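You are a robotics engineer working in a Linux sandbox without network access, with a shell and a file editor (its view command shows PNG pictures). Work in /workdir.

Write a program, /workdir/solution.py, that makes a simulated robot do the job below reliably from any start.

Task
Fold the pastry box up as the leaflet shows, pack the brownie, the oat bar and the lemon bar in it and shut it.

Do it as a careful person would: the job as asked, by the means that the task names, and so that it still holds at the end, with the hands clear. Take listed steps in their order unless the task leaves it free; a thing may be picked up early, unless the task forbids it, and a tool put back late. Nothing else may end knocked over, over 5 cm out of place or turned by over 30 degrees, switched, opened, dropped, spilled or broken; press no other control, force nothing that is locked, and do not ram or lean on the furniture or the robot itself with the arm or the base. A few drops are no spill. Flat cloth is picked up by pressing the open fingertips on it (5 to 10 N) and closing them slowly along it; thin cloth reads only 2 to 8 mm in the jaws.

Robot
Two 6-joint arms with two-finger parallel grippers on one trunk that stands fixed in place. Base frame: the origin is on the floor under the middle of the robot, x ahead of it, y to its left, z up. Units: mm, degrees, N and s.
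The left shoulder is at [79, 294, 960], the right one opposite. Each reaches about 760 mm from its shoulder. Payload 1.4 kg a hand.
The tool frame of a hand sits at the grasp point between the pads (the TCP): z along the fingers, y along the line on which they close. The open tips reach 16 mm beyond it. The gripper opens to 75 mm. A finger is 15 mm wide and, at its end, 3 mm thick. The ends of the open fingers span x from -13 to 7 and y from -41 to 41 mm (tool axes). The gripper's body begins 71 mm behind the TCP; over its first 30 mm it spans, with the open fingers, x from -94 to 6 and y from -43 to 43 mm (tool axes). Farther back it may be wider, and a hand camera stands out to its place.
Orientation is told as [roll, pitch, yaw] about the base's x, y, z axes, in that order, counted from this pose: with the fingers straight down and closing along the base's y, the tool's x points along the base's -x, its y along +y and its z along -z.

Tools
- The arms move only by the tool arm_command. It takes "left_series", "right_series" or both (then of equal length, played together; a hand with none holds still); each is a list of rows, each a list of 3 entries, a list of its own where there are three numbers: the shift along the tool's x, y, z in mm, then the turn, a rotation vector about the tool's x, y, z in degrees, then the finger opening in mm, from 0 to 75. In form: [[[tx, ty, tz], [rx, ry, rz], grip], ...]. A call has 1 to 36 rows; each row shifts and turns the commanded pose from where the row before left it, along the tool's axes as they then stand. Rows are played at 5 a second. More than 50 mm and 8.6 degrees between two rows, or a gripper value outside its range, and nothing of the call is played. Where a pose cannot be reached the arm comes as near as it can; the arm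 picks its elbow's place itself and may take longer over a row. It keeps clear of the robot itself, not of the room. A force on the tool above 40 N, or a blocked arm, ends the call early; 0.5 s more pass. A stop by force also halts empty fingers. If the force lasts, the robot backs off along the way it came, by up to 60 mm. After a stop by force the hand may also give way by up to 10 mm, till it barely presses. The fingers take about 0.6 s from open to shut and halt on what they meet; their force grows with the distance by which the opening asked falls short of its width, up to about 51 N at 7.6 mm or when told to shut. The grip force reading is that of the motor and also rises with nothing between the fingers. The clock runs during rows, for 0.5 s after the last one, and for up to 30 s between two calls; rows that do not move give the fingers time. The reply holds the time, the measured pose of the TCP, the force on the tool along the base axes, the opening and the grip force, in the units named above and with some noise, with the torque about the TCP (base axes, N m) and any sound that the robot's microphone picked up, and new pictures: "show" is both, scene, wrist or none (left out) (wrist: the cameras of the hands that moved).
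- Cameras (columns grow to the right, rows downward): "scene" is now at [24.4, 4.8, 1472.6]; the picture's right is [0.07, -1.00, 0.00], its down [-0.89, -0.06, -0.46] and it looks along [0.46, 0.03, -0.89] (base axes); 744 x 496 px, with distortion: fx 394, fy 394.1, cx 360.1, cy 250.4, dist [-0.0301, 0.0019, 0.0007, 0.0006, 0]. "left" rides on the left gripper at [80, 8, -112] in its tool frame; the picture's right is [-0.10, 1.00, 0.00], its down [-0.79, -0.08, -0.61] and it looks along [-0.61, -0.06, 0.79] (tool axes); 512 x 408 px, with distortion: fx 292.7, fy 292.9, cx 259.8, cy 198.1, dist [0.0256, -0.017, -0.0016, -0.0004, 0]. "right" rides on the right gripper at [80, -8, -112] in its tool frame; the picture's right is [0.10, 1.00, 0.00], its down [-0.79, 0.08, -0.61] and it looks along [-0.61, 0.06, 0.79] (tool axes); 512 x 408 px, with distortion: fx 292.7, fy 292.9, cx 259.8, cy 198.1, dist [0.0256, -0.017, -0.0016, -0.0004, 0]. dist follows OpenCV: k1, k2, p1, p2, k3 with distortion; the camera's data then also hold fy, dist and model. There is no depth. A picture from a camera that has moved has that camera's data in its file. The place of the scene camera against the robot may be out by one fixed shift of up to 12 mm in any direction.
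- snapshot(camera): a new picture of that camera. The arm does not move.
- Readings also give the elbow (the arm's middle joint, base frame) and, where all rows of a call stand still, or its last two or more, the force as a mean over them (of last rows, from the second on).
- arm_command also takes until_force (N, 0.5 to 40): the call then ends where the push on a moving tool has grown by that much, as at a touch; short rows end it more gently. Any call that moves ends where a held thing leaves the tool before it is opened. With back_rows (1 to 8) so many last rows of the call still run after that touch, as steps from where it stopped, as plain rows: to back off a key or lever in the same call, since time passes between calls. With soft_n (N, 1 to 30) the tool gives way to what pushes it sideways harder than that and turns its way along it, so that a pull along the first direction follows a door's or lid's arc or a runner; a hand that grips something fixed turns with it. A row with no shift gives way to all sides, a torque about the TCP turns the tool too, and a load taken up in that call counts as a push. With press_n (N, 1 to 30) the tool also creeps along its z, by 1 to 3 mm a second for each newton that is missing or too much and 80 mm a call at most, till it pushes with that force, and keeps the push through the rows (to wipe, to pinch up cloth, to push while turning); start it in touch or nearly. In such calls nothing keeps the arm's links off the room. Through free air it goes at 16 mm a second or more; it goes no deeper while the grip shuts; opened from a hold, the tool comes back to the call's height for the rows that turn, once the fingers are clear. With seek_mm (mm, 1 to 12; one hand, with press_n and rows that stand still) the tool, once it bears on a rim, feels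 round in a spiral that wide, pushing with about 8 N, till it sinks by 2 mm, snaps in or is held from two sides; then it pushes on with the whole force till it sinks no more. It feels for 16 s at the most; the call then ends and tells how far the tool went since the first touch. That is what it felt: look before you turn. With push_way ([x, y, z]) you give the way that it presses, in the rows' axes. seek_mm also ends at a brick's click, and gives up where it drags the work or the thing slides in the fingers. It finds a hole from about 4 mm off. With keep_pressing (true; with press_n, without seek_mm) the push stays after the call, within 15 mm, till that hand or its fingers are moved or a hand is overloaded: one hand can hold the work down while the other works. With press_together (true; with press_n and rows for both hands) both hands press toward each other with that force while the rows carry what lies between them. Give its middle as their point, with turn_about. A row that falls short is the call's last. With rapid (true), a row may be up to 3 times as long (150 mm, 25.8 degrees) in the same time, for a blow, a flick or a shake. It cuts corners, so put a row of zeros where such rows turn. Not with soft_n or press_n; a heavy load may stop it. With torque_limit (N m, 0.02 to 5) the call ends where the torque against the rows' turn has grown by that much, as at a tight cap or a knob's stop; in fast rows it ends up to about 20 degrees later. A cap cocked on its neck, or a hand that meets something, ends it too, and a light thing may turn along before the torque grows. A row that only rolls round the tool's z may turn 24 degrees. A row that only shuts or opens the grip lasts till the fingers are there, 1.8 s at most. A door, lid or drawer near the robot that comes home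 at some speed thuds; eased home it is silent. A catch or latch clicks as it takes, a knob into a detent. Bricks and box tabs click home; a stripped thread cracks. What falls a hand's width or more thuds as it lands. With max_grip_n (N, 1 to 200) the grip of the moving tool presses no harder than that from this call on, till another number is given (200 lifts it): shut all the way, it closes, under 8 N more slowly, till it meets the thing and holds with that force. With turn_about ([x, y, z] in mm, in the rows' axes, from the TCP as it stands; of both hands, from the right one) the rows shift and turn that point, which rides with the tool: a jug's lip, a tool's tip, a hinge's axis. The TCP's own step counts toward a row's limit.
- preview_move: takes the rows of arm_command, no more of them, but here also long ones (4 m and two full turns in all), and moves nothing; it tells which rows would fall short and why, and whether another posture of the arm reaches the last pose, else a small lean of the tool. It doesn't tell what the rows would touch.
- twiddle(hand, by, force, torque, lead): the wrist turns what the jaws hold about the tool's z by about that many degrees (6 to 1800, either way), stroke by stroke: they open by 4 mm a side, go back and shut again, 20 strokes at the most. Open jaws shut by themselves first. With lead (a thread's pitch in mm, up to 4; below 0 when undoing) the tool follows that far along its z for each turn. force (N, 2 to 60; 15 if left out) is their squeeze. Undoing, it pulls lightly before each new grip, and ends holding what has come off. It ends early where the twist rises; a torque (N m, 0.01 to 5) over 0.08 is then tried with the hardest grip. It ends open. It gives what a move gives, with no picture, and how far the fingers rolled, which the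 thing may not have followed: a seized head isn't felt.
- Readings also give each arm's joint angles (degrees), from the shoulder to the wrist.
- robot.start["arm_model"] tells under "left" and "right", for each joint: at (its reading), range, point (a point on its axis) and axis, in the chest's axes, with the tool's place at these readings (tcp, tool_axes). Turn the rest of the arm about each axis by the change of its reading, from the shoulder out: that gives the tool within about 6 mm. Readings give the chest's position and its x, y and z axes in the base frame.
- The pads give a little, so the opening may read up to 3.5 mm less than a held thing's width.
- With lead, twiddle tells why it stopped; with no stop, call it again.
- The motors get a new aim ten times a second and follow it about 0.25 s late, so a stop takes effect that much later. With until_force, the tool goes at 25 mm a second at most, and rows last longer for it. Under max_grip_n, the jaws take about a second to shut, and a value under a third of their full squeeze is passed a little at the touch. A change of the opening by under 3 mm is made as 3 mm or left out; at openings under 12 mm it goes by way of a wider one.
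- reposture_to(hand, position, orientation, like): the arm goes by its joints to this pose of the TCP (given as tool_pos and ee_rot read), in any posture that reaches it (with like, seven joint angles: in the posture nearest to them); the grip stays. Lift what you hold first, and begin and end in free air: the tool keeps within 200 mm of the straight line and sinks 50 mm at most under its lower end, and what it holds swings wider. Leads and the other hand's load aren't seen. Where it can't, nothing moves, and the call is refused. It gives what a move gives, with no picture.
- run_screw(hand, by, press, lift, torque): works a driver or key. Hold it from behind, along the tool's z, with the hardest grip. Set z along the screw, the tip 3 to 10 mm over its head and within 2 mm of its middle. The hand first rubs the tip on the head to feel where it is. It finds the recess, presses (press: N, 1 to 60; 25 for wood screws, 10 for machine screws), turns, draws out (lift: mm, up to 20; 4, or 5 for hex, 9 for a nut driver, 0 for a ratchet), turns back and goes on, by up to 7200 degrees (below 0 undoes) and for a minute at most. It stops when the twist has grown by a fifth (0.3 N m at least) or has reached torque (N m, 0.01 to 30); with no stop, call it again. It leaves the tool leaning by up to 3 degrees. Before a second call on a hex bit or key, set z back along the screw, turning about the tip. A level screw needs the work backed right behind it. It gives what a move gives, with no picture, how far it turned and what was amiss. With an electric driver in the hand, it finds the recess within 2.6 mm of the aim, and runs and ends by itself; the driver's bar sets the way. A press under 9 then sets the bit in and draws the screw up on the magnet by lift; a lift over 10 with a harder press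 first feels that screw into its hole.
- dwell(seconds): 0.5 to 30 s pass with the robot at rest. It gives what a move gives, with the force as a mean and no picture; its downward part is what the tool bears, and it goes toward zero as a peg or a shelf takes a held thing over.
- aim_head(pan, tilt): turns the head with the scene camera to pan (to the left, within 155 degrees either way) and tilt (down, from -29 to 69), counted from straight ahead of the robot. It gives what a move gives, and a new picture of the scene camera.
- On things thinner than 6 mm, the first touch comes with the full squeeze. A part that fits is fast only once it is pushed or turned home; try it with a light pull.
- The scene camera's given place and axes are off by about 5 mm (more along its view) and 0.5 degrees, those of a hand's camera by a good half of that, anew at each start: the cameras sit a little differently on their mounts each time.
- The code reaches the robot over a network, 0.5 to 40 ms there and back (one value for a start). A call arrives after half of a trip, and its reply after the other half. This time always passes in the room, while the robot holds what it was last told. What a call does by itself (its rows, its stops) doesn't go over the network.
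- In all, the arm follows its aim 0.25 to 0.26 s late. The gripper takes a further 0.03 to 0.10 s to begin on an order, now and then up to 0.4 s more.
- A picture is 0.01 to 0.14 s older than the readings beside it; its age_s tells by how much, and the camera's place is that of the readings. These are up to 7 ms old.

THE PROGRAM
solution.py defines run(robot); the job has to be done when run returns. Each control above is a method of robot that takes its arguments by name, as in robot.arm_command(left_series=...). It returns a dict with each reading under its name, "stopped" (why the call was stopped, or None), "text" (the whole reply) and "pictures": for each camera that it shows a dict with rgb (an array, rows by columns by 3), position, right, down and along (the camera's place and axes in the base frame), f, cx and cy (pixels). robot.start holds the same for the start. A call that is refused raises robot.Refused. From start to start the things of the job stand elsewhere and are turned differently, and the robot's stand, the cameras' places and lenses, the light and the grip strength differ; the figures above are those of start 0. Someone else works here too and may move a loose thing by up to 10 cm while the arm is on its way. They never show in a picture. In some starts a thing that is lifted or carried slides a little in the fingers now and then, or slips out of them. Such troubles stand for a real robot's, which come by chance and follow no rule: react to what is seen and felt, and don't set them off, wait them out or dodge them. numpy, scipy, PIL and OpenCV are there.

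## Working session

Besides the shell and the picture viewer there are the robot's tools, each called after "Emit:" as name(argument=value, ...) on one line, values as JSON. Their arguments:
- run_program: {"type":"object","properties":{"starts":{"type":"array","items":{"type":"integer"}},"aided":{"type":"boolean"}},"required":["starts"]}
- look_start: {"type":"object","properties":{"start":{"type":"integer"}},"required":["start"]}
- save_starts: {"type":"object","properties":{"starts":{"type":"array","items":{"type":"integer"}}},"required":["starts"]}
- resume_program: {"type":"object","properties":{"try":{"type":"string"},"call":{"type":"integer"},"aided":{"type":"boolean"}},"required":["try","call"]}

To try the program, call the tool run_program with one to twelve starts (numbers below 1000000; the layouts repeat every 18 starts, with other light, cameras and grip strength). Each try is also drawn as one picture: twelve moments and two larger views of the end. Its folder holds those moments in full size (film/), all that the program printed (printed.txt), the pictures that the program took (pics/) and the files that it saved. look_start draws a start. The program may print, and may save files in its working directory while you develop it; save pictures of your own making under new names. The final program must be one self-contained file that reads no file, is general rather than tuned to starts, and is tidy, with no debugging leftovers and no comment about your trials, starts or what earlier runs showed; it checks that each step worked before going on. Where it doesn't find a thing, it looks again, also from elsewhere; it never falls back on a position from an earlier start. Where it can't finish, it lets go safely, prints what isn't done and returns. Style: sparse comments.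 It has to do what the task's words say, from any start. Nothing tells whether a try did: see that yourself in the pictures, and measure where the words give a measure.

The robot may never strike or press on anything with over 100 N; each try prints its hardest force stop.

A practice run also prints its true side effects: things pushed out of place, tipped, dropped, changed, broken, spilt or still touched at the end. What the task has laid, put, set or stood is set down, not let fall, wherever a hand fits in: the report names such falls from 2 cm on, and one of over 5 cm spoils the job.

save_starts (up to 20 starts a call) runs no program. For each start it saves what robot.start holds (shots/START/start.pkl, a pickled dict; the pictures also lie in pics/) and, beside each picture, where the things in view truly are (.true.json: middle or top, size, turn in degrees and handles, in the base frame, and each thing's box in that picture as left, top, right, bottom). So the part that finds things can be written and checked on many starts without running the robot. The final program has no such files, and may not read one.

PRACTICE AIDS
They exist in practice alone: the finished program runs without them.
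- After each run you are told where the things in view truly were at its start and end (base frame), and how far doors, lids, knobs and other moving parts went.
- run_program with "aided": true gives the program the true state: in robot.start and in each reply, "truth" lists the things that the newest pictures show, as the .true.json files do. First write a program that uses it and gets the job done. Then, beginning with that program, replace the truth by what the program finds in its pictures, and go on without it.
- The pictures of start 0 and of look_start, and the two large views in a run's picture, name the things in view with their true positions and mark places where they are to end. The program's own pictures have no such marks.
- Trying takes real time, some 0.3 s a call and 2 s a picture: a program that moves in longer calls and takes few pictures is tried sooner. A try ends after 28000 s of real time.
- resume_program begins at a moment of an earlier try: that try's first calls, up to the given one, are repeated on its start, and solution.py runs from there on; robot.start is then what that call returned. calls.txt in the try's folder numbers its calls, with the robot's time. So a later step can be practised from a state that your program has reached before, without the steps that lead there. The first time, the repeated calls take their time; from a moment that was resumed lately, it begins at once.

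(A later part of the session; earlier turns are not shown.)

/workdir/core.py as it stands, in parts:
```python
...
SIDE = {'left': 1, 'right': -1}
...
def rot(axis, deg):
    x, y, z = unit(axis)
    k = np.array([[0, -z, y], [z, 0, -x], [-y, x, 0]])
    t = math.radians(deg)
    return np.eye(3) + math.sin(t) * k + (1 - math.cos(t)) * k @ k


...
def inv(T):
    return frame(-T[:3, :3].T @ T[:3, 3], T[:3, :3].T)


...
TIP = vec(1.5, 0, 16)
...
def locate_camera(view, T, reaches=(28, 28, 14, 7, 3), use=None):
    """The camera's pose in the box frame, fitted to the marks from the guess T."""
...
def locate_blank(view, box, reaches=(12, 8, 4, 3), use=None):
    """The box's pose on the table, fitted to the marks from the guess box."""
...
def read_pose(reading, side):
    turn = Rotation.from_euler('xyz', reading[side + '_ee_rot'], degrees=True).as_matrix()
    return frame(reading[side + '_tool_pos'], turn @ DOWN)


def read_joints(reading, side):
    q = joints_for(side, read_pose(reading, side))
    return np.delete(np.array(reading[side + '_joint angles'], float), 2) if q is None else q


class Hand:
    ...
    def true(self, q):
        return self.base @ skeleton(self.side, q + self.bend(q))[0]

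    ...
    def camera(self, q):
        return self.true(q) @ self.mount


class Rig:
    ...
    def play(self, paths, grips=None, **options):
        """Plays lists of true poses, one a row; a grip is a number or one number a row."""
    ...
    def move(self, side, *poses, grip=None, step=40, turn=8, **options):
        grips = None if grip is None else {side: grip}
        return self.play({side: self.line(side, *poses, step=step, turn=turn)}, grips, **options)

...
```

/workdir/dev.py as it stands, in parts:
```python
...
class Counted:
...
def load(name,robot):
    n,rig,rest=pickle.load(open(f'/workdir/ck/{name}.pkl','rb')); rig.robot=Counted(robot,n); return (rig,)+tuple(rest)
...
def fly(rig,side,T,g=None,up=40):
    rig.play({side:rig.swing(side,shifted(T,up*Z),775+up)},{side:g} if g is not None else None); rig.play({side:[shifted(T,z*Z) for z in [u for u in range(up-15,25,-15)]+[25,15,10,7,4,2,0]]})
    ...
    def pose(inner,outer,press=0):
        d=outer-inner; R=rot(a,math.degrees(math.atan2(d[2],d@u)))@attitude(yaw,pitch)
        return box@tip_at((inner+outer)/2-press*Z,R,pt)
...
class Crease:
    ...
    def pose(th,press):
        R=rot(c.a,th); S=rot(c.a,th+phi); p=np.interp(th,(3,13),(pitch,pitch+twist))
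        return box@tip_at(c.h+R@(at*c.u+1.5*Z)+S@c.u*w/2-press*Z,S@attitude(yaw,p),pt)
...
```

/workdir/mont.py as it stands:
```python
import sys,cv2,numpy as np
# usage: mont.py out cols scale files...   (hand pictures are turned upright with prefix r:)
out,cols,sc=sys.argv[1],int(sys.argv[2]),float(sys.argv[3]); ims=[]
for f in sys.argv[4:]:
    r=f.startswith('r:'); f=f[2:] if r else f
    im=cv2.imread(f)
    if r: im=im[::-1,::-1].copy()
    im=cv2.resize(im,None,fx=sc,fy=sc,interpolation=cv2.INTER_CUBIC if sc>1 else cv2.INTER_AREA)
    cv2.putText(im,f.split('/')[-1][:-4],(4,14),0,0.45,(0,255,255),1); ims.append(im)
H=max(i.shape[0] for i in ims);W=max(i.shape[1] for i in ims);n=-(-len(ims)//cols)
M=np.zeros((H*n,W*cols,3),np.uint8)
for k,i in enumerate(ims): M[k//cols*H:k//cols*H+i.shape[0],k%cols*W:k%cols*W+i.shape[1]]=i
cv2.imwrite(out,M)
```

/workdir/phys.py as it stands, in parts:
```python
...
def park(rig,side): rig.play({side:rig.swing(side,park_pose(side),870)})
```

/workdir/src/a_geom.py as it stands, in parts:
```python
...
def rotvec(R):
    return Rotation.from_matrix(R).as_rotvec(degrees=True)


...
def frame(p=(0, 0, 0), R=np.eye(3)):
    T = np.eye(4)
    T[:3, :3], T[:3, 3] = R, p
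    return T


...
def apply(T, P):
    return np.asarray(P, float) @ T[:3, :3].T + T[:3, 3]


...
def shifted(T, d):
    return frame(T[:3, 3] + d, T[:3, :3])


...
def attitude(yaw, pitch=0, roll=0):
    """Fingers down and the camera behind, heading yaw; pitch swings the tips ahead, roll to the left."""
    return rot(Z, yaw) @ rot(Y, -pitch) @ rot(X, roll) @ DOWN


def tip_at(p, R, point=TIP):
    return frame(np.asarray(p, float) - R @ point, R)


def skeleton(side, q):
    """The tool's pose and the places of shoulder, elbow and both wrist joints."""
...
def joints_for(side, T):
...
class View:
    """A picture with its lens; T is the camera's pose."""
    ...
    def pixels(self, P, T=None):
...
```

Emit:
resume_program(try="038_start15", call=41, aided=true)

```text
start 15: the program ran to its end; ended at 224 s after 80 calls; force stops 4, the hardest at 57 N; side effects: none; picture: runs/039_start15/film.png
truly, at the start (base frame, mm): pastry box middle [379.0, -87.0, 741.0], turned 9.0 degrees; brownie middle [605.0, -350.0, 752.0], turned 143.0 degrees; pastry box inside top [378.0, -85.0, 743.0], turned 9.0 degrees; oat bar middle [507.0, -350.0, 751.0], turned 73.0 degrees; lemon bar middle [574.0, -503.0, 750.0], turned -17.0 degrees; pastry box left back ear middle [242.0, 17.0, 741.0], turned to 0.0 degrees (shut 90.0, open 0.0); pastry box back wall middle [360.0, 36.0, 741.0], turned to -0.0 degrees (shut 90.0, open 0.0); pastry box left side middle [261.0, -104.0, 741.0], turned to -0.0 degrees (shut 90.0, open 0.0); pastry box left lid wing middle [234.0, 141.0, 741.0], turned to 0.0 degrees (shut 90.0, open 0.0); pastry box lid middle [342.0, 154.0, 741.0], turned to 0.0 degrees (shut 90.0, open 0.0); pastry box right back ear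 middle [478.0, 53.0, 741.0], turned to 0.0 degrees (shut 90.0, open 0.0); pastry box inner wall middle [406.0, -270.0, 741.0], turned to -0.0 degrees (shut 90.0, open 0.0); pastry box left front ear middle [279.0, -226.0, 741.0], turned to -0.0 degrees (shut 90.0, open 0.0); pastry box right side middle [496.0, -69.0, 741.0], turned to 0.0 degrees (shut 90.0, open 0.0); pastry box wall top middle [402.0, -240.0, 741.0], turned to -0.0 degrees (shut 90.0, open 0.0); pastry box front wall middle [397.0, -209.0, 741.0], turned to -0.0 degrees (shut 90.0, open 0.0)
truly, at the end (base frame, mm): pastry box middle [377.0, -85.0, 742.0], turned 11.0 degrees; brownie middle [605.0, -350.0, 752.0], turned 143.0 degrees; pastry box inside top [376.0, -83.0, 743.0], turned 11.0 degrees; oat bar middle [507.0, -350.0, 751.0], turned 73.0 degrees; lemon bar middle [574.0, -503.0, 750.0], turned -17.0 degrees; pastry box lid flap middle [308.0, 266.0, 742.0], turned to 0.1 degrees (shut 90.0, open 0.0); pastry box left front ear middle [284.0, -228.0, 742.0], turned to 0.2 degrees (shut 90.0, open 0.0); pastry box inner wall middle [412.0, -266.0, 749.0], turned to 16.0 degrees (shut 90.0, open 0.0); pastry box wall top middle [407.0, -237.0, 742.0], turned to 0.1 degrees (shut 90.0, open 0.0); pastry box front wall middle [401.0, -207.0, 742.0], turned to -0.0 degrees (shut 90.0, open 0.0); pastry box lid middle [330.0, 154.0, 742.0], turned to -0.3 degrees (shut 90.0, open 0.0); pastry box left lid wing middle [222.0, 137.0, 741.0], turned to -1.1 degrees (shut 90.0, open 0.0); pastry box left side middle [260.0, -108.0, 742.0], turned to 0.1 degrees (shut 90.0, open 0.0); pastry box right lid wing middle [436.0, 179.0, 742.0], turned to 0.0 degrees (shut 90.0, open 0.0); pastry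 box right front ear middle [517.0, -182.0, 743.0], turned to 0.0 degrees (shut 90.0, open 0.0); pastry box back wall middle [353.0, 37.0, 742.0], turned to 0.2 degrees (shut 90.0, open 0.0)
truly, parts that move: pastry box left back ear turns from 90 (shut) to 0 (open) degrees: 0 at the start, 0 to 0 on the way, 0 at the end; pastry box back wall turns from 90 (shut) to 0 (open) degrees: -0 at the start, -0 to 0.3 on the way, 0.2 at the end; pastry box left side turns from 90 (shut) to 0 (open) degrees: -0 at the start, -0 to 0.4 on the way, 0.1 at the end; pastry box left lid wing turns from 90 (shut) to 0 (open) degrees: 0 at the start, -3.3 to 0 on the way, -1.1 at the end; pastry box lid turns from 90 (shut) to 0 (open) degrees: 0 at the start, -0.5 to 0 on the way, -0.3 at the end; pastry box right back ear turns from 90 (shut) to 0 (open) degrees: 0 at the start, 0 to 0 on the way, 0 at the end; pastry box inner wall turns from 90 (shut) to 0 (open) degrees: -0 at the start, -0 to 36.1 on the way, 16 at the end; pastry box left front ear turns from 90 (shut) to 0 (open) degrees: -0 at the start, -0 to 0.2 on the way, 0.2 at the end
[45] : (379 -87 741 y9 t0) 
  choose inner wall right 0.0 1 42
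  pinch inner wall from 0.0 o 56.3 g 13 Fz 22: 8:56.1/11 12:55.9/11 16:55.9/10 20:55.8/10 24:55.4/8 28:55.3/15 32:54.9/13 36:54.6/11 40:54.2/9 44:44.5/0 set 16.0
[65] : (373 -90 742 y9 t0) IW=16
  choose right side right 0.0 1 53
  pinch right side from 0.0 o 55.1 g 9 Fz 21: 8:54.9/8 12:54.6/14 16:54.2/13 20:46.6/0 set 2.7
[79] : (375 -90 742 y9 t0) IW=16
  choose left side right -30.0 1 -63
  [82] stopped stopped in row 4 (right hand): the force on the tool passed its limit at 55 N (the readings are from after the stop); the commanded pose is now the measured one
  [83] stopped stopped in row 2 (right hand): the force on the tool passed its limit at 51 N (the readings are from after the stop); the commanded pose is now the measured one
  pinch left side from 0.0 o 57.6 g 9 Fz 19:   [84] stopped stopped in row 2 (right hand): the force on the tool passed its limit at 57 N (the readings are from after the stop); the commanded pose is now the measured one
8:57.6/10   [85] stopped stopped in row 2 (right hand): the force on the tool passed its limit at 53 N (the readings are from after the stop); the commanded pose is now the measured one
12:55.4/0 set 0.0
[91] : (376 -90 742 y10 t0) IW=16
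  choose right lid wing left 17.5 -1 32
  pinch right lid wing from 0.0 o 39.4 g 2 Fz 20: set 0.0
[101] : (377 -88 742 y9 t0) IW=16
  choose left lid wing left 35.0 1 0
  pinch left lid wing from 0.0 o 38.1 g 2 Fz 7: set -1.3
[111] : (377 -85 742 y11 t0) IW=16 Lw=-1
  choose lid flap left -25.0 -1 23
  pinch lid flap from 0.0 o 40.0 g 2 Fz 12: set 0.1
[121] : (377 -85 742 y11 t0) IW=16 Lw=-1
CHECKPOINT p1 call 121
```

```bash
cd /workdir; ls runs/039_start15/pics | grep png | tr '\n' ' '; python3 - <<'E'
from dev import *
v=pickle.load(open('ck/plate.pkl','rb')); im=v.rgb[...,::-1].copy(); im=np.clip(im*1.5,0,255).astype(np.uint8)
for x,z,col in ((155,919,(0,0,255)),(169,860,(0,255,0)),(174,840,(255,0,0))):
    P=np.array([(x,y,z) for y in range(-380,300,20)],float); Q=(P-v.T[:3,3])@v.T[:3,:3]; uv=v.pixels(P)[Q[:,2]>50]
    for p in uv: cv2.circle(im,tuple(int(k) for k in p),2,col,-1)
cv2.imwrite('v/b.png',im); print(v.T[:3,3])
E
python3 mont.py v/a.png 3 0.8 r:v/b.png runs/039_start15/film/0[4689]*.png runs/039_start15/film/10*.png
```

```text
050_scene.png 052_left.png 055_scene.png 080_right.png 082_scene.png 097_right.png 100_scene.png 111_right.png 113_scene.png 122_left.png 124_scene.png 133_left.png 135_scene.png 144_left.png 146_scene.png [454.5 461.  885.8]
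```

View /workdir/v/a.png

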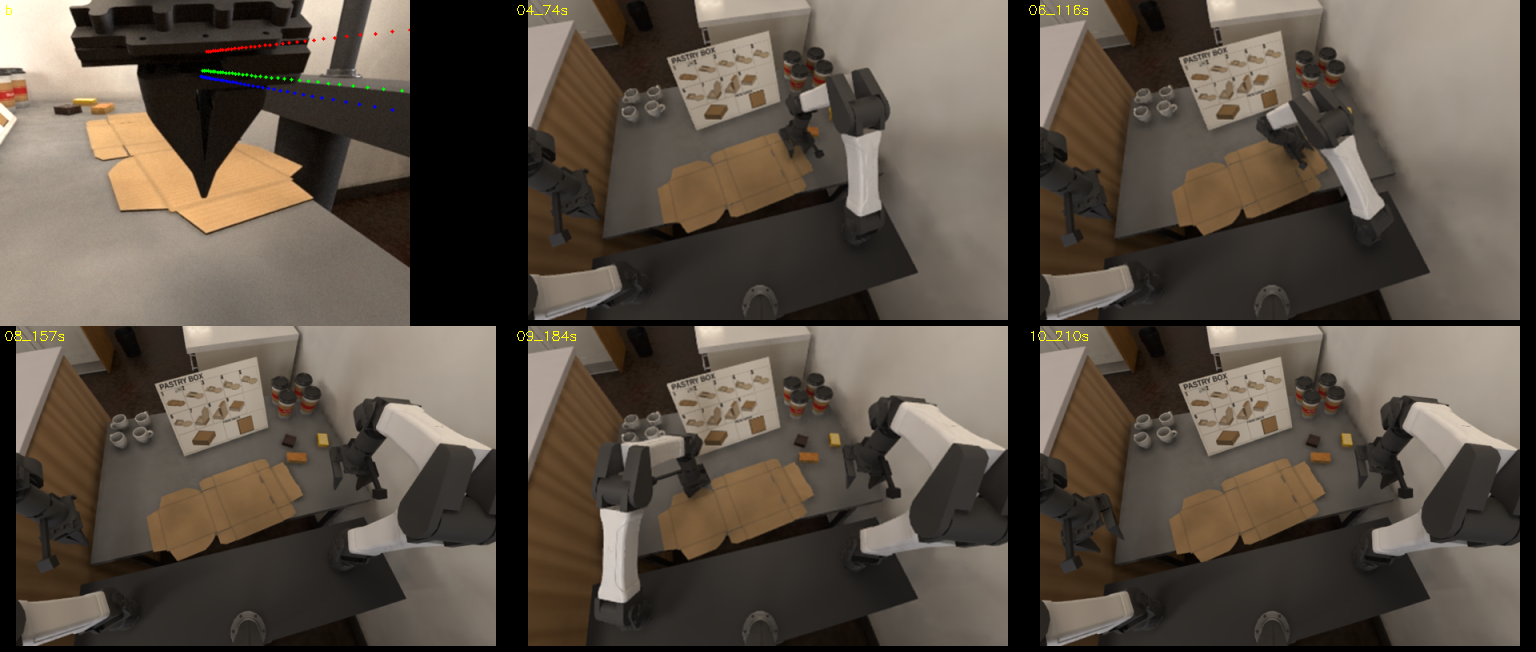

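```bash
cd /workdir
cat runs/039_start15/calls.txt | sed -n '50,60p' | cut -c1-200; cat runs/039_start15/pics/122_left.json; python3 - <<'E'
import pickle,json
from dev import *
n,rig,rest=pickle.load(open('ck/cal15.pkl','rb'))
for s in SIDE:
    h=rig.hands[s]; print(s,h.errors, len(h.shots), len(h.tips)); print(np.round(h.fit[:6*len(h.shots)].reshape(-1,6),1))
print(rig.off)
E
python3 mont.py v/a.png 3 1 r:runs/039_start15/pics/1{22,33,44}_left.png
```

```text
50 82.6 s arm_command
51 86.3 s arm_command
52 90.0 s arm_command
53 93.7 s arm_command
54 97.5 s arm_command
55 101.2 s arm_command
56 104.9 s arm_command
57 108.6 s arm_command
58 112.3 s arm_command
59 116.1 s arm_command
60 117.2 s arm_command
{"position": [450.6, 249.7, 941.8], "right": [0.9799, 0.1894, -0.0617], "down": [0.1897, -0.7929, 0.579], "along": [0.0607, -0.5791, -0.813], "f": 292.7, "cx": 259.8, "cy": 198.1, "fy": 292.9, "dist": [0.0256, -0.017, -0.0016, -0.0004, 0], "model": "radial", "age_s": 0.103}left [-0.1  0.3 -0.5  1.2 -0.6 -0.8 -0.   0.1  0.1  0.1  9.9  0.8  0.2  0.1 -0.1  1.7  0.1 -1.7 -0.   0.1 -0. ] 9 11
[[-0.5 -1.  -0.   0.1  1.  -0. ]
 [-1.5  1.6  0.5  0.4 -1.1  0.4]
 [-1.  -0.5  0.2 -0.1  0.5 -0.7]
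 [ 0.4  0.4 -0.6 -0.1  0.3 -0.4]
 [ 0.3  0.1  0.9  0.2  0.1 -0.5]
 [-0.9 -0.5  0.9 -0.8 -0.8  0.6]
 [ 0.2  0.4  1.   0.8  1.2  0.9]
 [ 2.3 -1.7  1.3  0.   0.4  0.1]
 [ 0.3 -0.9 -0.4  0.4 -2.7 -0.2]]
right [-0.2  0.2  0.1  0.6 -1.2 -2.9 -0.  -0.   0.1  0.1  9.3 -1.5  1.3 -0.3  0.1 -1.   0.8  3.3  0.  -0.1 -0.2] 9 9
[[-1.6 -0.5  0.3  0.1 -0.2  0.7]
 [ 0.7 -1.1 -0.5  0.1 -1.9  0.1]
 [ 0.7  0.1  1.8  0.2  0.9 -0.1]
 [ 2.3  0.8  0.5 -0.8  0.6 -0.5]
 [ 1.  -0.5  0.5 -0.   0.5  0. ]
 [-0.5  0.3 -0.6  0.  -0.5 -0.4]
 [-2.4  0.3 -0.1  1.3 -0.4  1.3]
 [-0.2 -0.6 -0.9 -0.3  0.1 -1.6]
 [-1.5  0.3  1.4 -1.   0.7  0.5]]
[[ 1.   0.   0.   3.6]
 [-0.   1.   0.   0.7]
 [ 0.   0.   1.   0. ]
 [ 0.   0.   0.   1. ]]
```

View /workdir/v/a.png

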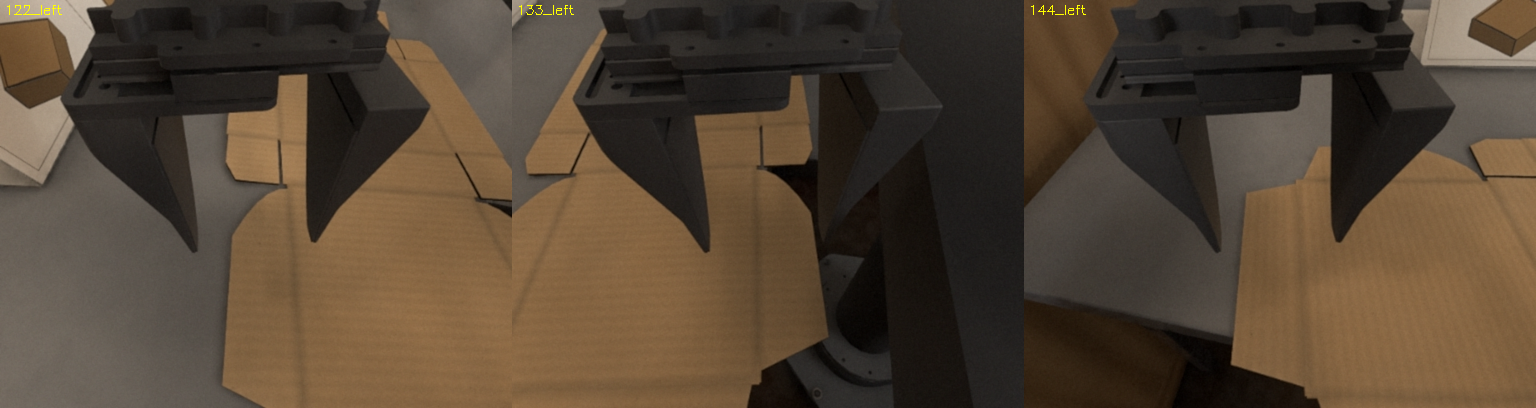

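```bash
cd /workdir; cat > t.py <<'E'
from dev import *
import json
n,rig,rest=pickle.load(open('ck/cal15.pkl','rb'))
def loadpic(f):
    d=json.load(open(f+'.json')); d['rgb']=cv2.imread(f+'.png')[...,::-1].copy(); return View(d)
for f,c,yaw in (('122',(376,-89),9.6),('133',(377,-86),10.5),('144',(377,-85),11)):
    v=loadpic(f'runs/039_start15/pics/{f}_left'); h=rig.hands['left']
    read=v.told@inv(h.lens); q=joints_for('left',read); v.T=h.camera(q)
    box=rig.off@frame((*c,740),rot(Z,yaw)); b,cnt=locate_blank(v,box,(25,12,5,3))
    T,m,c2=locate_camera(v,inv(b)@v.T)
    H=T@inv(h.mount); H2=inv(b)@h.true(q)
    print(f,q,'blank',(inv(box)@b)[:2,3],cnt,c2,'tip by cam',apply(H,TIP),'by arm',apply(H2,TIP),'axes',H[:3,1],rotvec(H2[:3,:3].T@H[:3,:3]))
E
python3 t.py
```

```text
122 [ 22.2  49.   70.5  64.7  90.  -51.3] blank [ 2.6 -0.2] 322 319 tip by cam [122.5 250.6  71.3] by arm [122.4 250.8  72.1] axes [ 1.   0.1 -0.1] [ 0.2 -0.   0. ]
133 [ 47.5   7.3 132.2  41.2  93.4 -26.8] blank [ 0.4 -0.3] 217 259 tip by cam [-94.4 277.2  83.2] by arm [-94.8 277.7  80.8] axes [1.  0.1 0. ] [ 0.6  0.4 -0.2]
144 [  6.4   9.4 129.3  41.7  89.8  24. ] blank [-0.8  0.5] 180 175 tip by cam [-24.9 352.1  82.8] by arm [-25.5 352.3  81.8] axes [-0.1  1.   0. ] [-0.1  0.5 -0.1]
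```

```bash
cd /workdir; cat > solution.py <<'E'
import sys; sys.path.insert(0,'/workdir')
from ops import *
def run(robot):
    rig,box=load('cal15',robot); log=[]
    def rec(side,tag): log.append((side,tag,joints_for(side,rig.hands[side].command),read_joints(rig.reading,side),rig.reading[side+'_ft_force'],rig.reading[side+'_ft_torque'],read_pose(rig.reading,side),rig.aim[side],rig.pose(side)))
    for side,spots in (('left',[(400,400,0,0,5),(520,250,-20,10,12),(380,450,70,0,7),(330,430,0,-20,4)]),('right',[(400,-400,0,0,6),(330,-350,-70,0,4)])):
        for x,y,yaw,pitch,P in spots:
            T=tip_at((x,y,740),attitude(yaw,pitch)); fly(rig,side,shifted(T,3*Z),0); rec(side,'free')
            for d in [(0,0,P/3),(0,0,2*P/3),(0,0,P),(4,0,P),(-4,0,P),(0,12,P),(0,-12,P),(0,0,P)]:
                rig.move(side,shifted(T,vec(*d)*(1,1,-1)),step=2); rig.play({side:[rig.aim[side]]*2}); rec(side,d)
            for ax in (X,Y):
                for a in (3,-3):
                    rig.move(side,shifted(T,-P*Z)@frame(TIP)@frame(R=rot(ax,a))@frame(-TIP),turn=1); rig.play({side:[rig.aim[side]]*2}); rec(side,'rot')
            rig.move(side,shifted(T,60*Z),step=20); rec(side,'free')
        park(rig,side)
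    pickle.dump(log,open('/workdir/ck/stiff.pkl','wb'))
E
```

```text
(no output)
```

Emit:
resume_program(try="038_start15", call=41)

```text
start 15: the program ran to its end; ended at 297 s after 164 calls; force stops 0; side effects: none; picture: runs/040_start15/film.png
truly, at the start (base frame, mm): pastry box middle [379.0, -87.0, 741.0], turned 9.0 degrees; brownie middle [605.0, -350.0, 752.0], turned 143.0 degrees; pastry box inside top [378.0, -85.0, 743.0], turned 9.0 degrees; oat bar middle [507.0, -350.0, 751.0], turned 73.0 degrees; lemon bar middle [574.0, -503.0, 750.0], turned -17.0 degrees; pastry box left back ear middle [242.0, 17.0, 741.0], turned to 0.0 degrees (shut 90.0, open 0.0); pastry box back wall middle [360.0, 36.0, 741.0], turned to -0.0 degrees (shut 90.0, open 0.0); pastry box left side middle [261.0, -104.0, 741.0], turned to -0.0 degrees (shut 90.0, open 0.0); pastry box left lid wing middle [234.0, 141.0, 741.0], turned to 0.0 degrees (shut 90.0, open 0.0); pastry box lid middle [342.0, 154.0, 741.0], turned to 0.0 degrees (shut 90.0, open 0.0); pastry box right back ear middle [478.0, 53.0, 741.0], turned to 0.0 degrees (shut 90.0, open 0.0); pastry box inner wall middle [406.0, -270.0, 741.0], turned to -0.0 degrees (shut 90.0, open 0.0); pastry box left front ear middle [279.0, -226.0, 741.0], turned to -0.0 degrees (shut 90.0, open 0.0); pastry box right side middle [496.0, -69.0, 741.0], turned to 0.0 degrees (shut 90.0, open 0.0); pastry box wall top middle [402.0, -240.0, 741.0], turned to -0.0 degrees (shut 90.0, open 0.0); pastry box front wall middle [397.0, -209.0, 741.0], turned to -0.0 degrees (shut 90.0, open 0.0)
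truly, at the end (base frame, mm): pastry box middle [379.0, -87.0, 741.0], turned 9.0 degrees; brownie middle [605.0, -350.0, 752.0], turned 143.0 degrees; pastry box inside top [378.0, -85.0, 743.0], turned 9.0 degrees; oat bar middle [507.0, -350.0, 751.0], turned 73.0 degrees; lemon bar middle [574.0, -503.0, 750.0], turned -17.0 degrees; pastry box lid flap middle [325.0, 267.0, 741.0], turned to 0.0 degrees (shut 90.0, open 0.0); pastry box left front ear middle [279.0, -226.0, 741.0], turned to -0.0 degrees (shut 90.0, open 0.0); pastry box inner wall middle [406.0, -270.0, 741.0], turned to -0.0 degrees (shut 90.0, open 0.0); pastry box wall top middle [402.0, -240.0, 741.0], turned to -0.0 degrees (shut 90.0, open 0.0); pastry box front wall middle [397.0, -209.0, 741.0], turned to -0.0 degrees (shut 90.0, open 0.0); pastry box left lid wing middle [234.0, 141.0, 741.0], turned to 0.0 degrees (shut 90.0, open 0.0); pastry box lid middle [342.0, 154.0, 741.0], turned to 0.0 degrees (shut 90.0, open 0.0); pastry box left side middle [261.0, -104.0, 741.0], turned to -0.0 degrees (shut 90.0, open 0.0); pastry box right lid wing middle [449.0, 174.0, 741.0], turned to 0.0 degrees (shut 90.0, open 0.0); pastry box right front ear middle [515.0, -190.0, 741.0], turned to -0.0 degrees (shut 90.0, open 0.0); pastry box back wall middle [360.0, 36.0, 741.0], turned to -0.0 degrees (shut 90.0, open 0.0)
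truly, parts that move: pastry box left back ear turns from 90 (shut) to 0 (open) degrees: 0 at the start, 0 to 0 on the way, 0 at the end; pastry box back wall turns from 90 (shut) to 0 (open) degrees: -0 at the start, -0 to -0 on the way, -0 at the end; pastry box left side turns from 90 (shut) to 0 (open) degrees: -0 at the start, -0 to -0 on the way, -0 at the end; pastry box left lid wing turns from 90 (shut) to 0 (open) degrees: 0 at the start, 0 to 0 on the way, 0 at the end; pastry box lid turns from 90 (shut) to 0 (open) degrees: 0 at the start, 0 to 0 on the way, 0 at the end; pastry box right back ear turns from 90 (shut) to 0 (open) degrees: 0 at the start, 0 to 0 on the way, 0 at the end; pastry box inner wall turns from 90 (shut) to 0 (open) degrees: -0 at the start, -0 to -0 on the way, -0 at the end; pastry box left front ear turns from 90 (shut) to 0 (open) degrees: -0 at the start, -0 to -0 on the way, -0 at the end
  [96] stopped stopped in row 13 (left hand): the arm was blocked (forearm on something outside); the commanded pose is now the measured one
  [97] stopped stopped in row 3 (left hand): the arm was blocked (forearm on something outside); the commanded pose is now the measured one
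  [98] stopped stopped in row 16 (left hand): the arm was blocked (forearm on something outside); the commanded pose is now the measured one
  [100] stopped stopped in row 19 (left hand): the arm was blocked (forearm on something outside); the commanded pose is now the measured one
  [102] stopped stopped in row 22 (left hand): the arm was blocked (forearm on something outside); the commanded pose is now the measured one
  [104] stopped stopped in row 20 (left hand): the arm was blocked (forearm on something outside); the commanded pose is now the measured one
  [106] stopped stopped in row 24 (left hand): the arm was blocked (forearm on something outside); the commanded pose is now the measured one
  [108] stopped stopped in row 16 (left hand): the arm was blocked (forearm on something outside); the commanded pose is now the measured one
  [110] stopped stopped in row 23 (left hand): the arm was blocked (forearm on something outside); the commanded pose is now the measured one
  [112] stopped stopped in row 17 (left hand): the arm was blocked (forearm on something outside); the commanded pose is now the measured one
  [114] stopped stopped in row 9 (left hand): the arm was blocked (forearm on something outside); the commanded pose is now the measured one
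  [116] stopped stopped in row 11 (left hand): the arm was blocked (hand on something outside); the commanded pose is now the measured one
  [118] stopped stopped in row 7 (left hand): the arm was blocked (forearm on something outside); the commanded pose is now the measured one
  [120] stopped stopped in row 9 (left hand): the arm was blocked (forearm on something outside); the commanded pose is now the measured one
  [122] stopped stopped in row 4 (left hand): the arm was blocked (forearm on something outside); the commanded pose is now the measured one
  [123] stopped stopped in row 4 (left hand): the arm was blocked (forearm on something outside); the commanded pose is now the measured one
  [124] stopped stopped in row 4 (left hand): the arm was blocked; the commanded pose is now the measured one
```

```bash
cd /workdir; cat > t.py <<'E'
from dev import *
log=pickle.load(open('ck/stiff.pkl','rb'))
def jac(side,q):
    T=skeleton(side,q)[0]; J=[]
    for d in np.eye(6)*1e-3:
        U=skeleton(side,q+d)[0]; J.append(np.r_[(U[:3,3]-T[:3,3])/1000/np.radians(1e-3),rotvec(U[:3,:3]@T[:3,:3].T)/1e-3])
    return np.array(J).T
D=[];Tq=[];ZZ=[]
for i,(side,tag,qc,qr,F,M,Tr,aim,pose) in enumerate(log):
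    if 28<=i<42: continue
    tau=-jac(side,qr).T@np.r_[F,M]; D.append(qc-qr); Tq.append(tau)
    if i<14 or 56<=i<70: print(side,tag,np.round(qc-qr,2).tolist(),tau,F,apply(pose,TIP)-apply(aim,TIP), round(apply(pose,TIP)[2]-740,1))
    if tag!='free': ZZ.append((apply(pose,TIP)[2]-740,F[2],np.hypot(*(apply(pose,TIP)[:2]-(60,300*SIDE[side])))))
D=np.array(D);Tq=np.array(Tq)
for j in range(6):
    k,b=np.polyfit(D[:,j],Tq[:,j],1); print(j,'Nm/deg %.2f b %.2f res %.2f range %.2f'%(k,b,np.std(Tq[:,j]-k*D[:,j]-b),np.ptp(D[:,j])))
print(np.array(ZZ)[[0,1,2,12,13,14,24,25,26,36,37,38,48,49,50]])
E
python3 t.py
```

```text
left free [0.05, 0.13, 0.11, -0.37, 0.02, 0.13] [ 0.1  0.5  1.   0.6 -0.1  0.1] [2.4, 1.0, -0.1] [-0.4  0.2  1.3] 4.3
left (0, 0, 1.6666666666666667) [0.08, 0.23, 0.5, -1.05, -0.03, 0.17] [-0.1  1.9  0.8 -0.2 -0.   0. ] [-0.2, -0.2, 5.5] [-0.3  0.7  3.4] 1.7
left (0, 0, 3.3333333333333335) [0.1, 0.35, 0.61, -1.37, -0.06, 0.18] [ 0.1  2.8  0.8 -0.7 -0.1 -0. ] [-1.7, -0.1, 9.2] [-0.6  0.8  4.6] 1.3
left (0, 0, 5) [0.11, 0.55, 0.66, -1.62, -0.06, 0.19] [ 0.3  3.9  1.3 -0.9 -0.2  0. ] [-1.9, 0.2, 12.8] [-0.6  0.9  6.1] 1.1
left (4, 0, 5) [0.1, 0.69, 0.27, -1.95, -0.2, 0.28] [ 0.3  4.9  2.9 -0.  -0.3  0.1] [1.7, 1.3, 13.3] [-4.3  0.4  6.2] 1.2
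left (-4, 0, 5) [0.03, 0.76, 0.43, -0.62, -0.22, 0.01] [ 0.1  5.   3.1  0.  -0.2  0.1] [2.5, 1.0, 13.8] [2.8 1.6 5.9] 0.9
left (0, 12, 5) [-0.25, 0.98, -0.11, -1.45, 1.79, -0.67] [-0.8  3.5  1.  -0.9  0.3 -0.1] [-1.6, -2.9, 11.7] [-1.3 -8.4  6.1] 1.1
left (0, -12, 5) [0.27, 0.69, 0.38, -0.79, -2.69, 0.88] [ 1.3  4.4  2.6 -0.1 -0.8  0.2] [0.5, 4.1, 12.4] [-0.5 11.   6.2] 1.2
left (0, 0, 5) [-0.21, 0.77, 0.22, -1.16, -1.03, -0.02] [ 0.1  4.4  1.8 -0.6 -0.2  0. ] [-0.9, 0.0, 13.6] [-1.1  1.8  6. ] 1.0
left rot [-0.03, 0.61, 0.55, -1.54, -0.65, 0.14] [ 0.1  4.2  1.8 -0.6 -0.2  0. ] [-0.7, 0.1, 12.8] [-1.1  1.8  6.2] 1.2
left rot [-0.19, 0.69, 0.47, -1.51, -0.58, 0.11] [-0.3  4.6  2.7 -0.  -0.1  0. ] [1.9, -0.4, 12.8] [-0.8  0.6  6.4] 1.4
left rot [-0.17, 1.01, -0.17, -0.7, -0.93, 0.02] [-0.1  5.5  3.  -0.3 -0.2 -0. ] [1.6, 0.2, 15.4] [-0.9  1.7  6.2] 1.2
left rot [-0.08, 0.68, 0.49, -1.53, -0.79, 0.11] [-0.2  4.8  2.8 -0.1 -0.1  0. ] [1.9, -0.1, 14.0] [-1.1  1.9  6.2] 1.2
left free [-0.09, -0.17, 0.24, -0.16, -0.05, 0.19] [-0.2  0.1  0.4  0.3  0.1 -0. ] [1.2, -0.3, -0.4] [ 0.5 -0.1 -0.1] 59.9
right free [0.34, 0.16, -0.01, -0.22, 0.03, 0.0] [ 0.1 -0.3 -0.6 -0.4 -0.1 -0. ] [-1.6, 0.1, 0.1] [-1.  -1.8  1.1] 4.1
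right (0, 0, 2.0) [0.25, 0.45, -0.09, -0.33, 0.05, 0.01] [ 0.1  1.   0.2 -0.4 -0.  -0. ] [-1.1, 0.2, 3.7] [-0.7 -1.2  2.6] 0.6
right (0, 0, 4.0) [0.22, 0.43, 0.34, -1.02, -0.01, -0.02] [ 0.2  2.4  0.7 -0.6 -0.1 -0. ] [-1.5, -0.1, 7.8] [-0.8 -1.2  4.1] 0.1
right (0, 0, 6) [0.24, 0.67, 0.36, -1.28, -0.01, 0.0] [ 0.3  3.1  0.8 -0.8 -0.2  0. ] [-2.2, -0.2, 10.2] [-0.9 -1.3  5.7] -0.3
right (4, 0, 6) [0.26, 0.67, 0.11, -1.73, -0.16, 0.12] [ 0.4  4.   1.2 -1.  -0.3  0. ] [-2.4, -0.4, 13.2] [-4.6 -1.   5.6] -0.4
right (-4, 0, 6) [0.18, 0.43, 0.82, -1.07, -0.13, -0.16] [-0.2  5.2  3.3  0.1 -0.1 -0. ] [3.0, -0.3, 14.1] [ 2.4 -2.   5.4] -0.6
right (0, 12, 6) [0.44, 0.66, 0.31, -0.67, -2.47, 0.83] [ 1.   3.9  2.2 -0.1 -0.6  0.1] [0.6, -3.0, 11.0] [ -0.7 -11.3   5.7] -0.3
right (0, -12, 6) [-0.09, 0.85, -0.01, -1.59, 1.84, -0.73] [-1.5  4.   1.9 -0.4  0.6 -0.2] [1.2, 4.1, 11.7] [-1.9  7.8  5.8] -0.2
right (0, 0, 6) [0.36, 0.58, 0.58, -1.56, 0.26, 0.12] [-0.3  4.6  3.1  0.2  0.1 -0. ] [2.9, 0.0, 12.1] [-0.9 -1.2  5.9] -0.1
right rot [0.38, 0.64, 0.48, -1.48, 0.15, 0.15] [ 0.   5.   3.2  0.1 -0.2  0.1] [2.4, -0.7, 13.6] [-1.1 -1.7  5.9] -0.1
right rot [0.12, 0.67, 0.32, -1.21, -0.61, -0.24] [ 0.1  3.5  1.5 -0.5 -0.2 -0. ] [-0.4, -0.2, 10.5] [-1.2 -2.2  5.7] -0.3
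right rot [0.26, 0.69, 0.32, -1.25, 0.03, 0.03] [ 0.2  4.3  2.  -0.5 -0.2  0. ] [0.0, -0.5, 12.7] [-1.  -1.3  5.9] -0.1
right rot [0.17, 0.42, 0.87, -1.96, -0.58, -0.37] [ 0.1  4.3  3.   0.3 -0.3  0.1] [3.0, -1.4, 11.5] [-1.4 -2.2  5.9] -0.1
right free [0.35, -0.07, -0.07, 0.01, 0.12, -0.19] [ 0.2 -0.1  0.   0.1 -0.1  0. ] [0.0, -0.7, -0.5] [-1.1 -1.3 -0.6] 59.4
0 Nm/deg 2.79 b -0.21 res 0.49 range 0.88
1 Nm/deg 5.39 b 0.90 res 1.16 range 1.95
2 Nm/deg 2.82 b 0.99 res 1.10 range 1.43
3 Nm/deg 0.27 b 0.04 res 0.38 range 3.47
4 Nm/deg 0.28 b -0.02 res 0.13 range 5.27
5 Nm/deg 0.18 b 0.02 res 0.05 range 2.02
[[  1.7   5.5 354.3]
 [  1.3   9.2 354.1]
 [  1.1  12.8 354.1]
 [  1.4   8.7 462.2]
 [  0.3  15.8 461.8]
 [ -0.5  21.7 461.6]
 [  4.5  13.3 302.3]
 [  4.3  13.5 301.9]
 [  4.1  15.3 301.9]
 [  0.6   3.7 354. ]
 [  0.1   7.8 354. ]
 [ -0.3  10.2 353.9]
 [  0.7   6.8 275.5]
 [  0.4   9.5 275.4]
 [  0.2  15.2 275.4]]
```

```bash
cd /workdir; cat >> t.py <<'E'
# reverse regression: deflection from torque
print([round(float(D[:,j]@Tq[:,j]/(Tq[:,j]@Tq[:,j])),2) for j in range(6)], [round(float(D[:,j]@D[:,j]/(Tq[:,j]@D[:,j])),2) for j in range(6)])
L=[l for i,l in enumerate(log) if not 28<=i<42 and l[1]!='free']
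Js=[jac(l[0],l[3]) for l in L]
def err(c):
    e=[]
    for l,J in zip(L,Js):
        tau=-J.T@np.r_[l[4],l[5]]; d=J@np.radians(l[2]-l[3]-c*tau); e+=list(d[:3]*1000*(0.3,0.3,1))+list(np.degrees(d[3:]))
    return np.array(e)
f=least_squares(err,[.3,.2,.3,3,3,4],loss='soft_l1'); print(np.round(f.x,2).tolist(),np.std(err(f.x).reshape(-1,6),0))
for l,J in list(zip(L,Js))[2::12]:
    dq=f.x*(J.T@np.r_[0,0,-15,0,0,0]); d=J@np.radians(dq); print(l[0],l[4],(l[7][:3,3]-l[8][:3,3]),'for 15 N:',d[:3]*1000,np.degrees(d[3:]))
E
python3 t.py | tail -8
```

```text
 [  0.2  15.2 275.4]]
[0.2, 0.15, 0.18, 1.88, 2.85, 3.22] [0.39, 0.16, 0.23, 4.14, 3.55, 6.0]
[0.13, 0.25, -0.19, 1.28, 3.04, 2.68] [0.6 0.4 0.9 0.4 0.5 0.3]
left [-1.9, 0.2, 12.8] [ 0.4 -0.9 -6.1] for 15 N: [ 2.2 -1.1 -6.6] [-0.6 -0.1  0. ]
left [-0.4, 0.5, 21.7] [  0.9  -0.9 -11.5] for 15 N: [ -2.   -0.3 -10. ] [-0.1  1.1 -0. ]
left [5.8, -0.2, 15.3] [-2.2 -0.5 -8.1] for 15 N: [  6.7  -2.2 -10.1] [-0.9 -1.8  0.5]
right [-2.2, -0.2, 10.2] [ 0.8  1.3 -5.7] for 15 N: [ 2.2  1.1 -6.6] [ 0.6 -0.1 -0. ]
right [-0.7, -1.7, 15.2] [-0.7  0.6 -4.2] for 15 N: [-0.1 -4.6 -4.3] [-1.4  0.6 -0. ]
```

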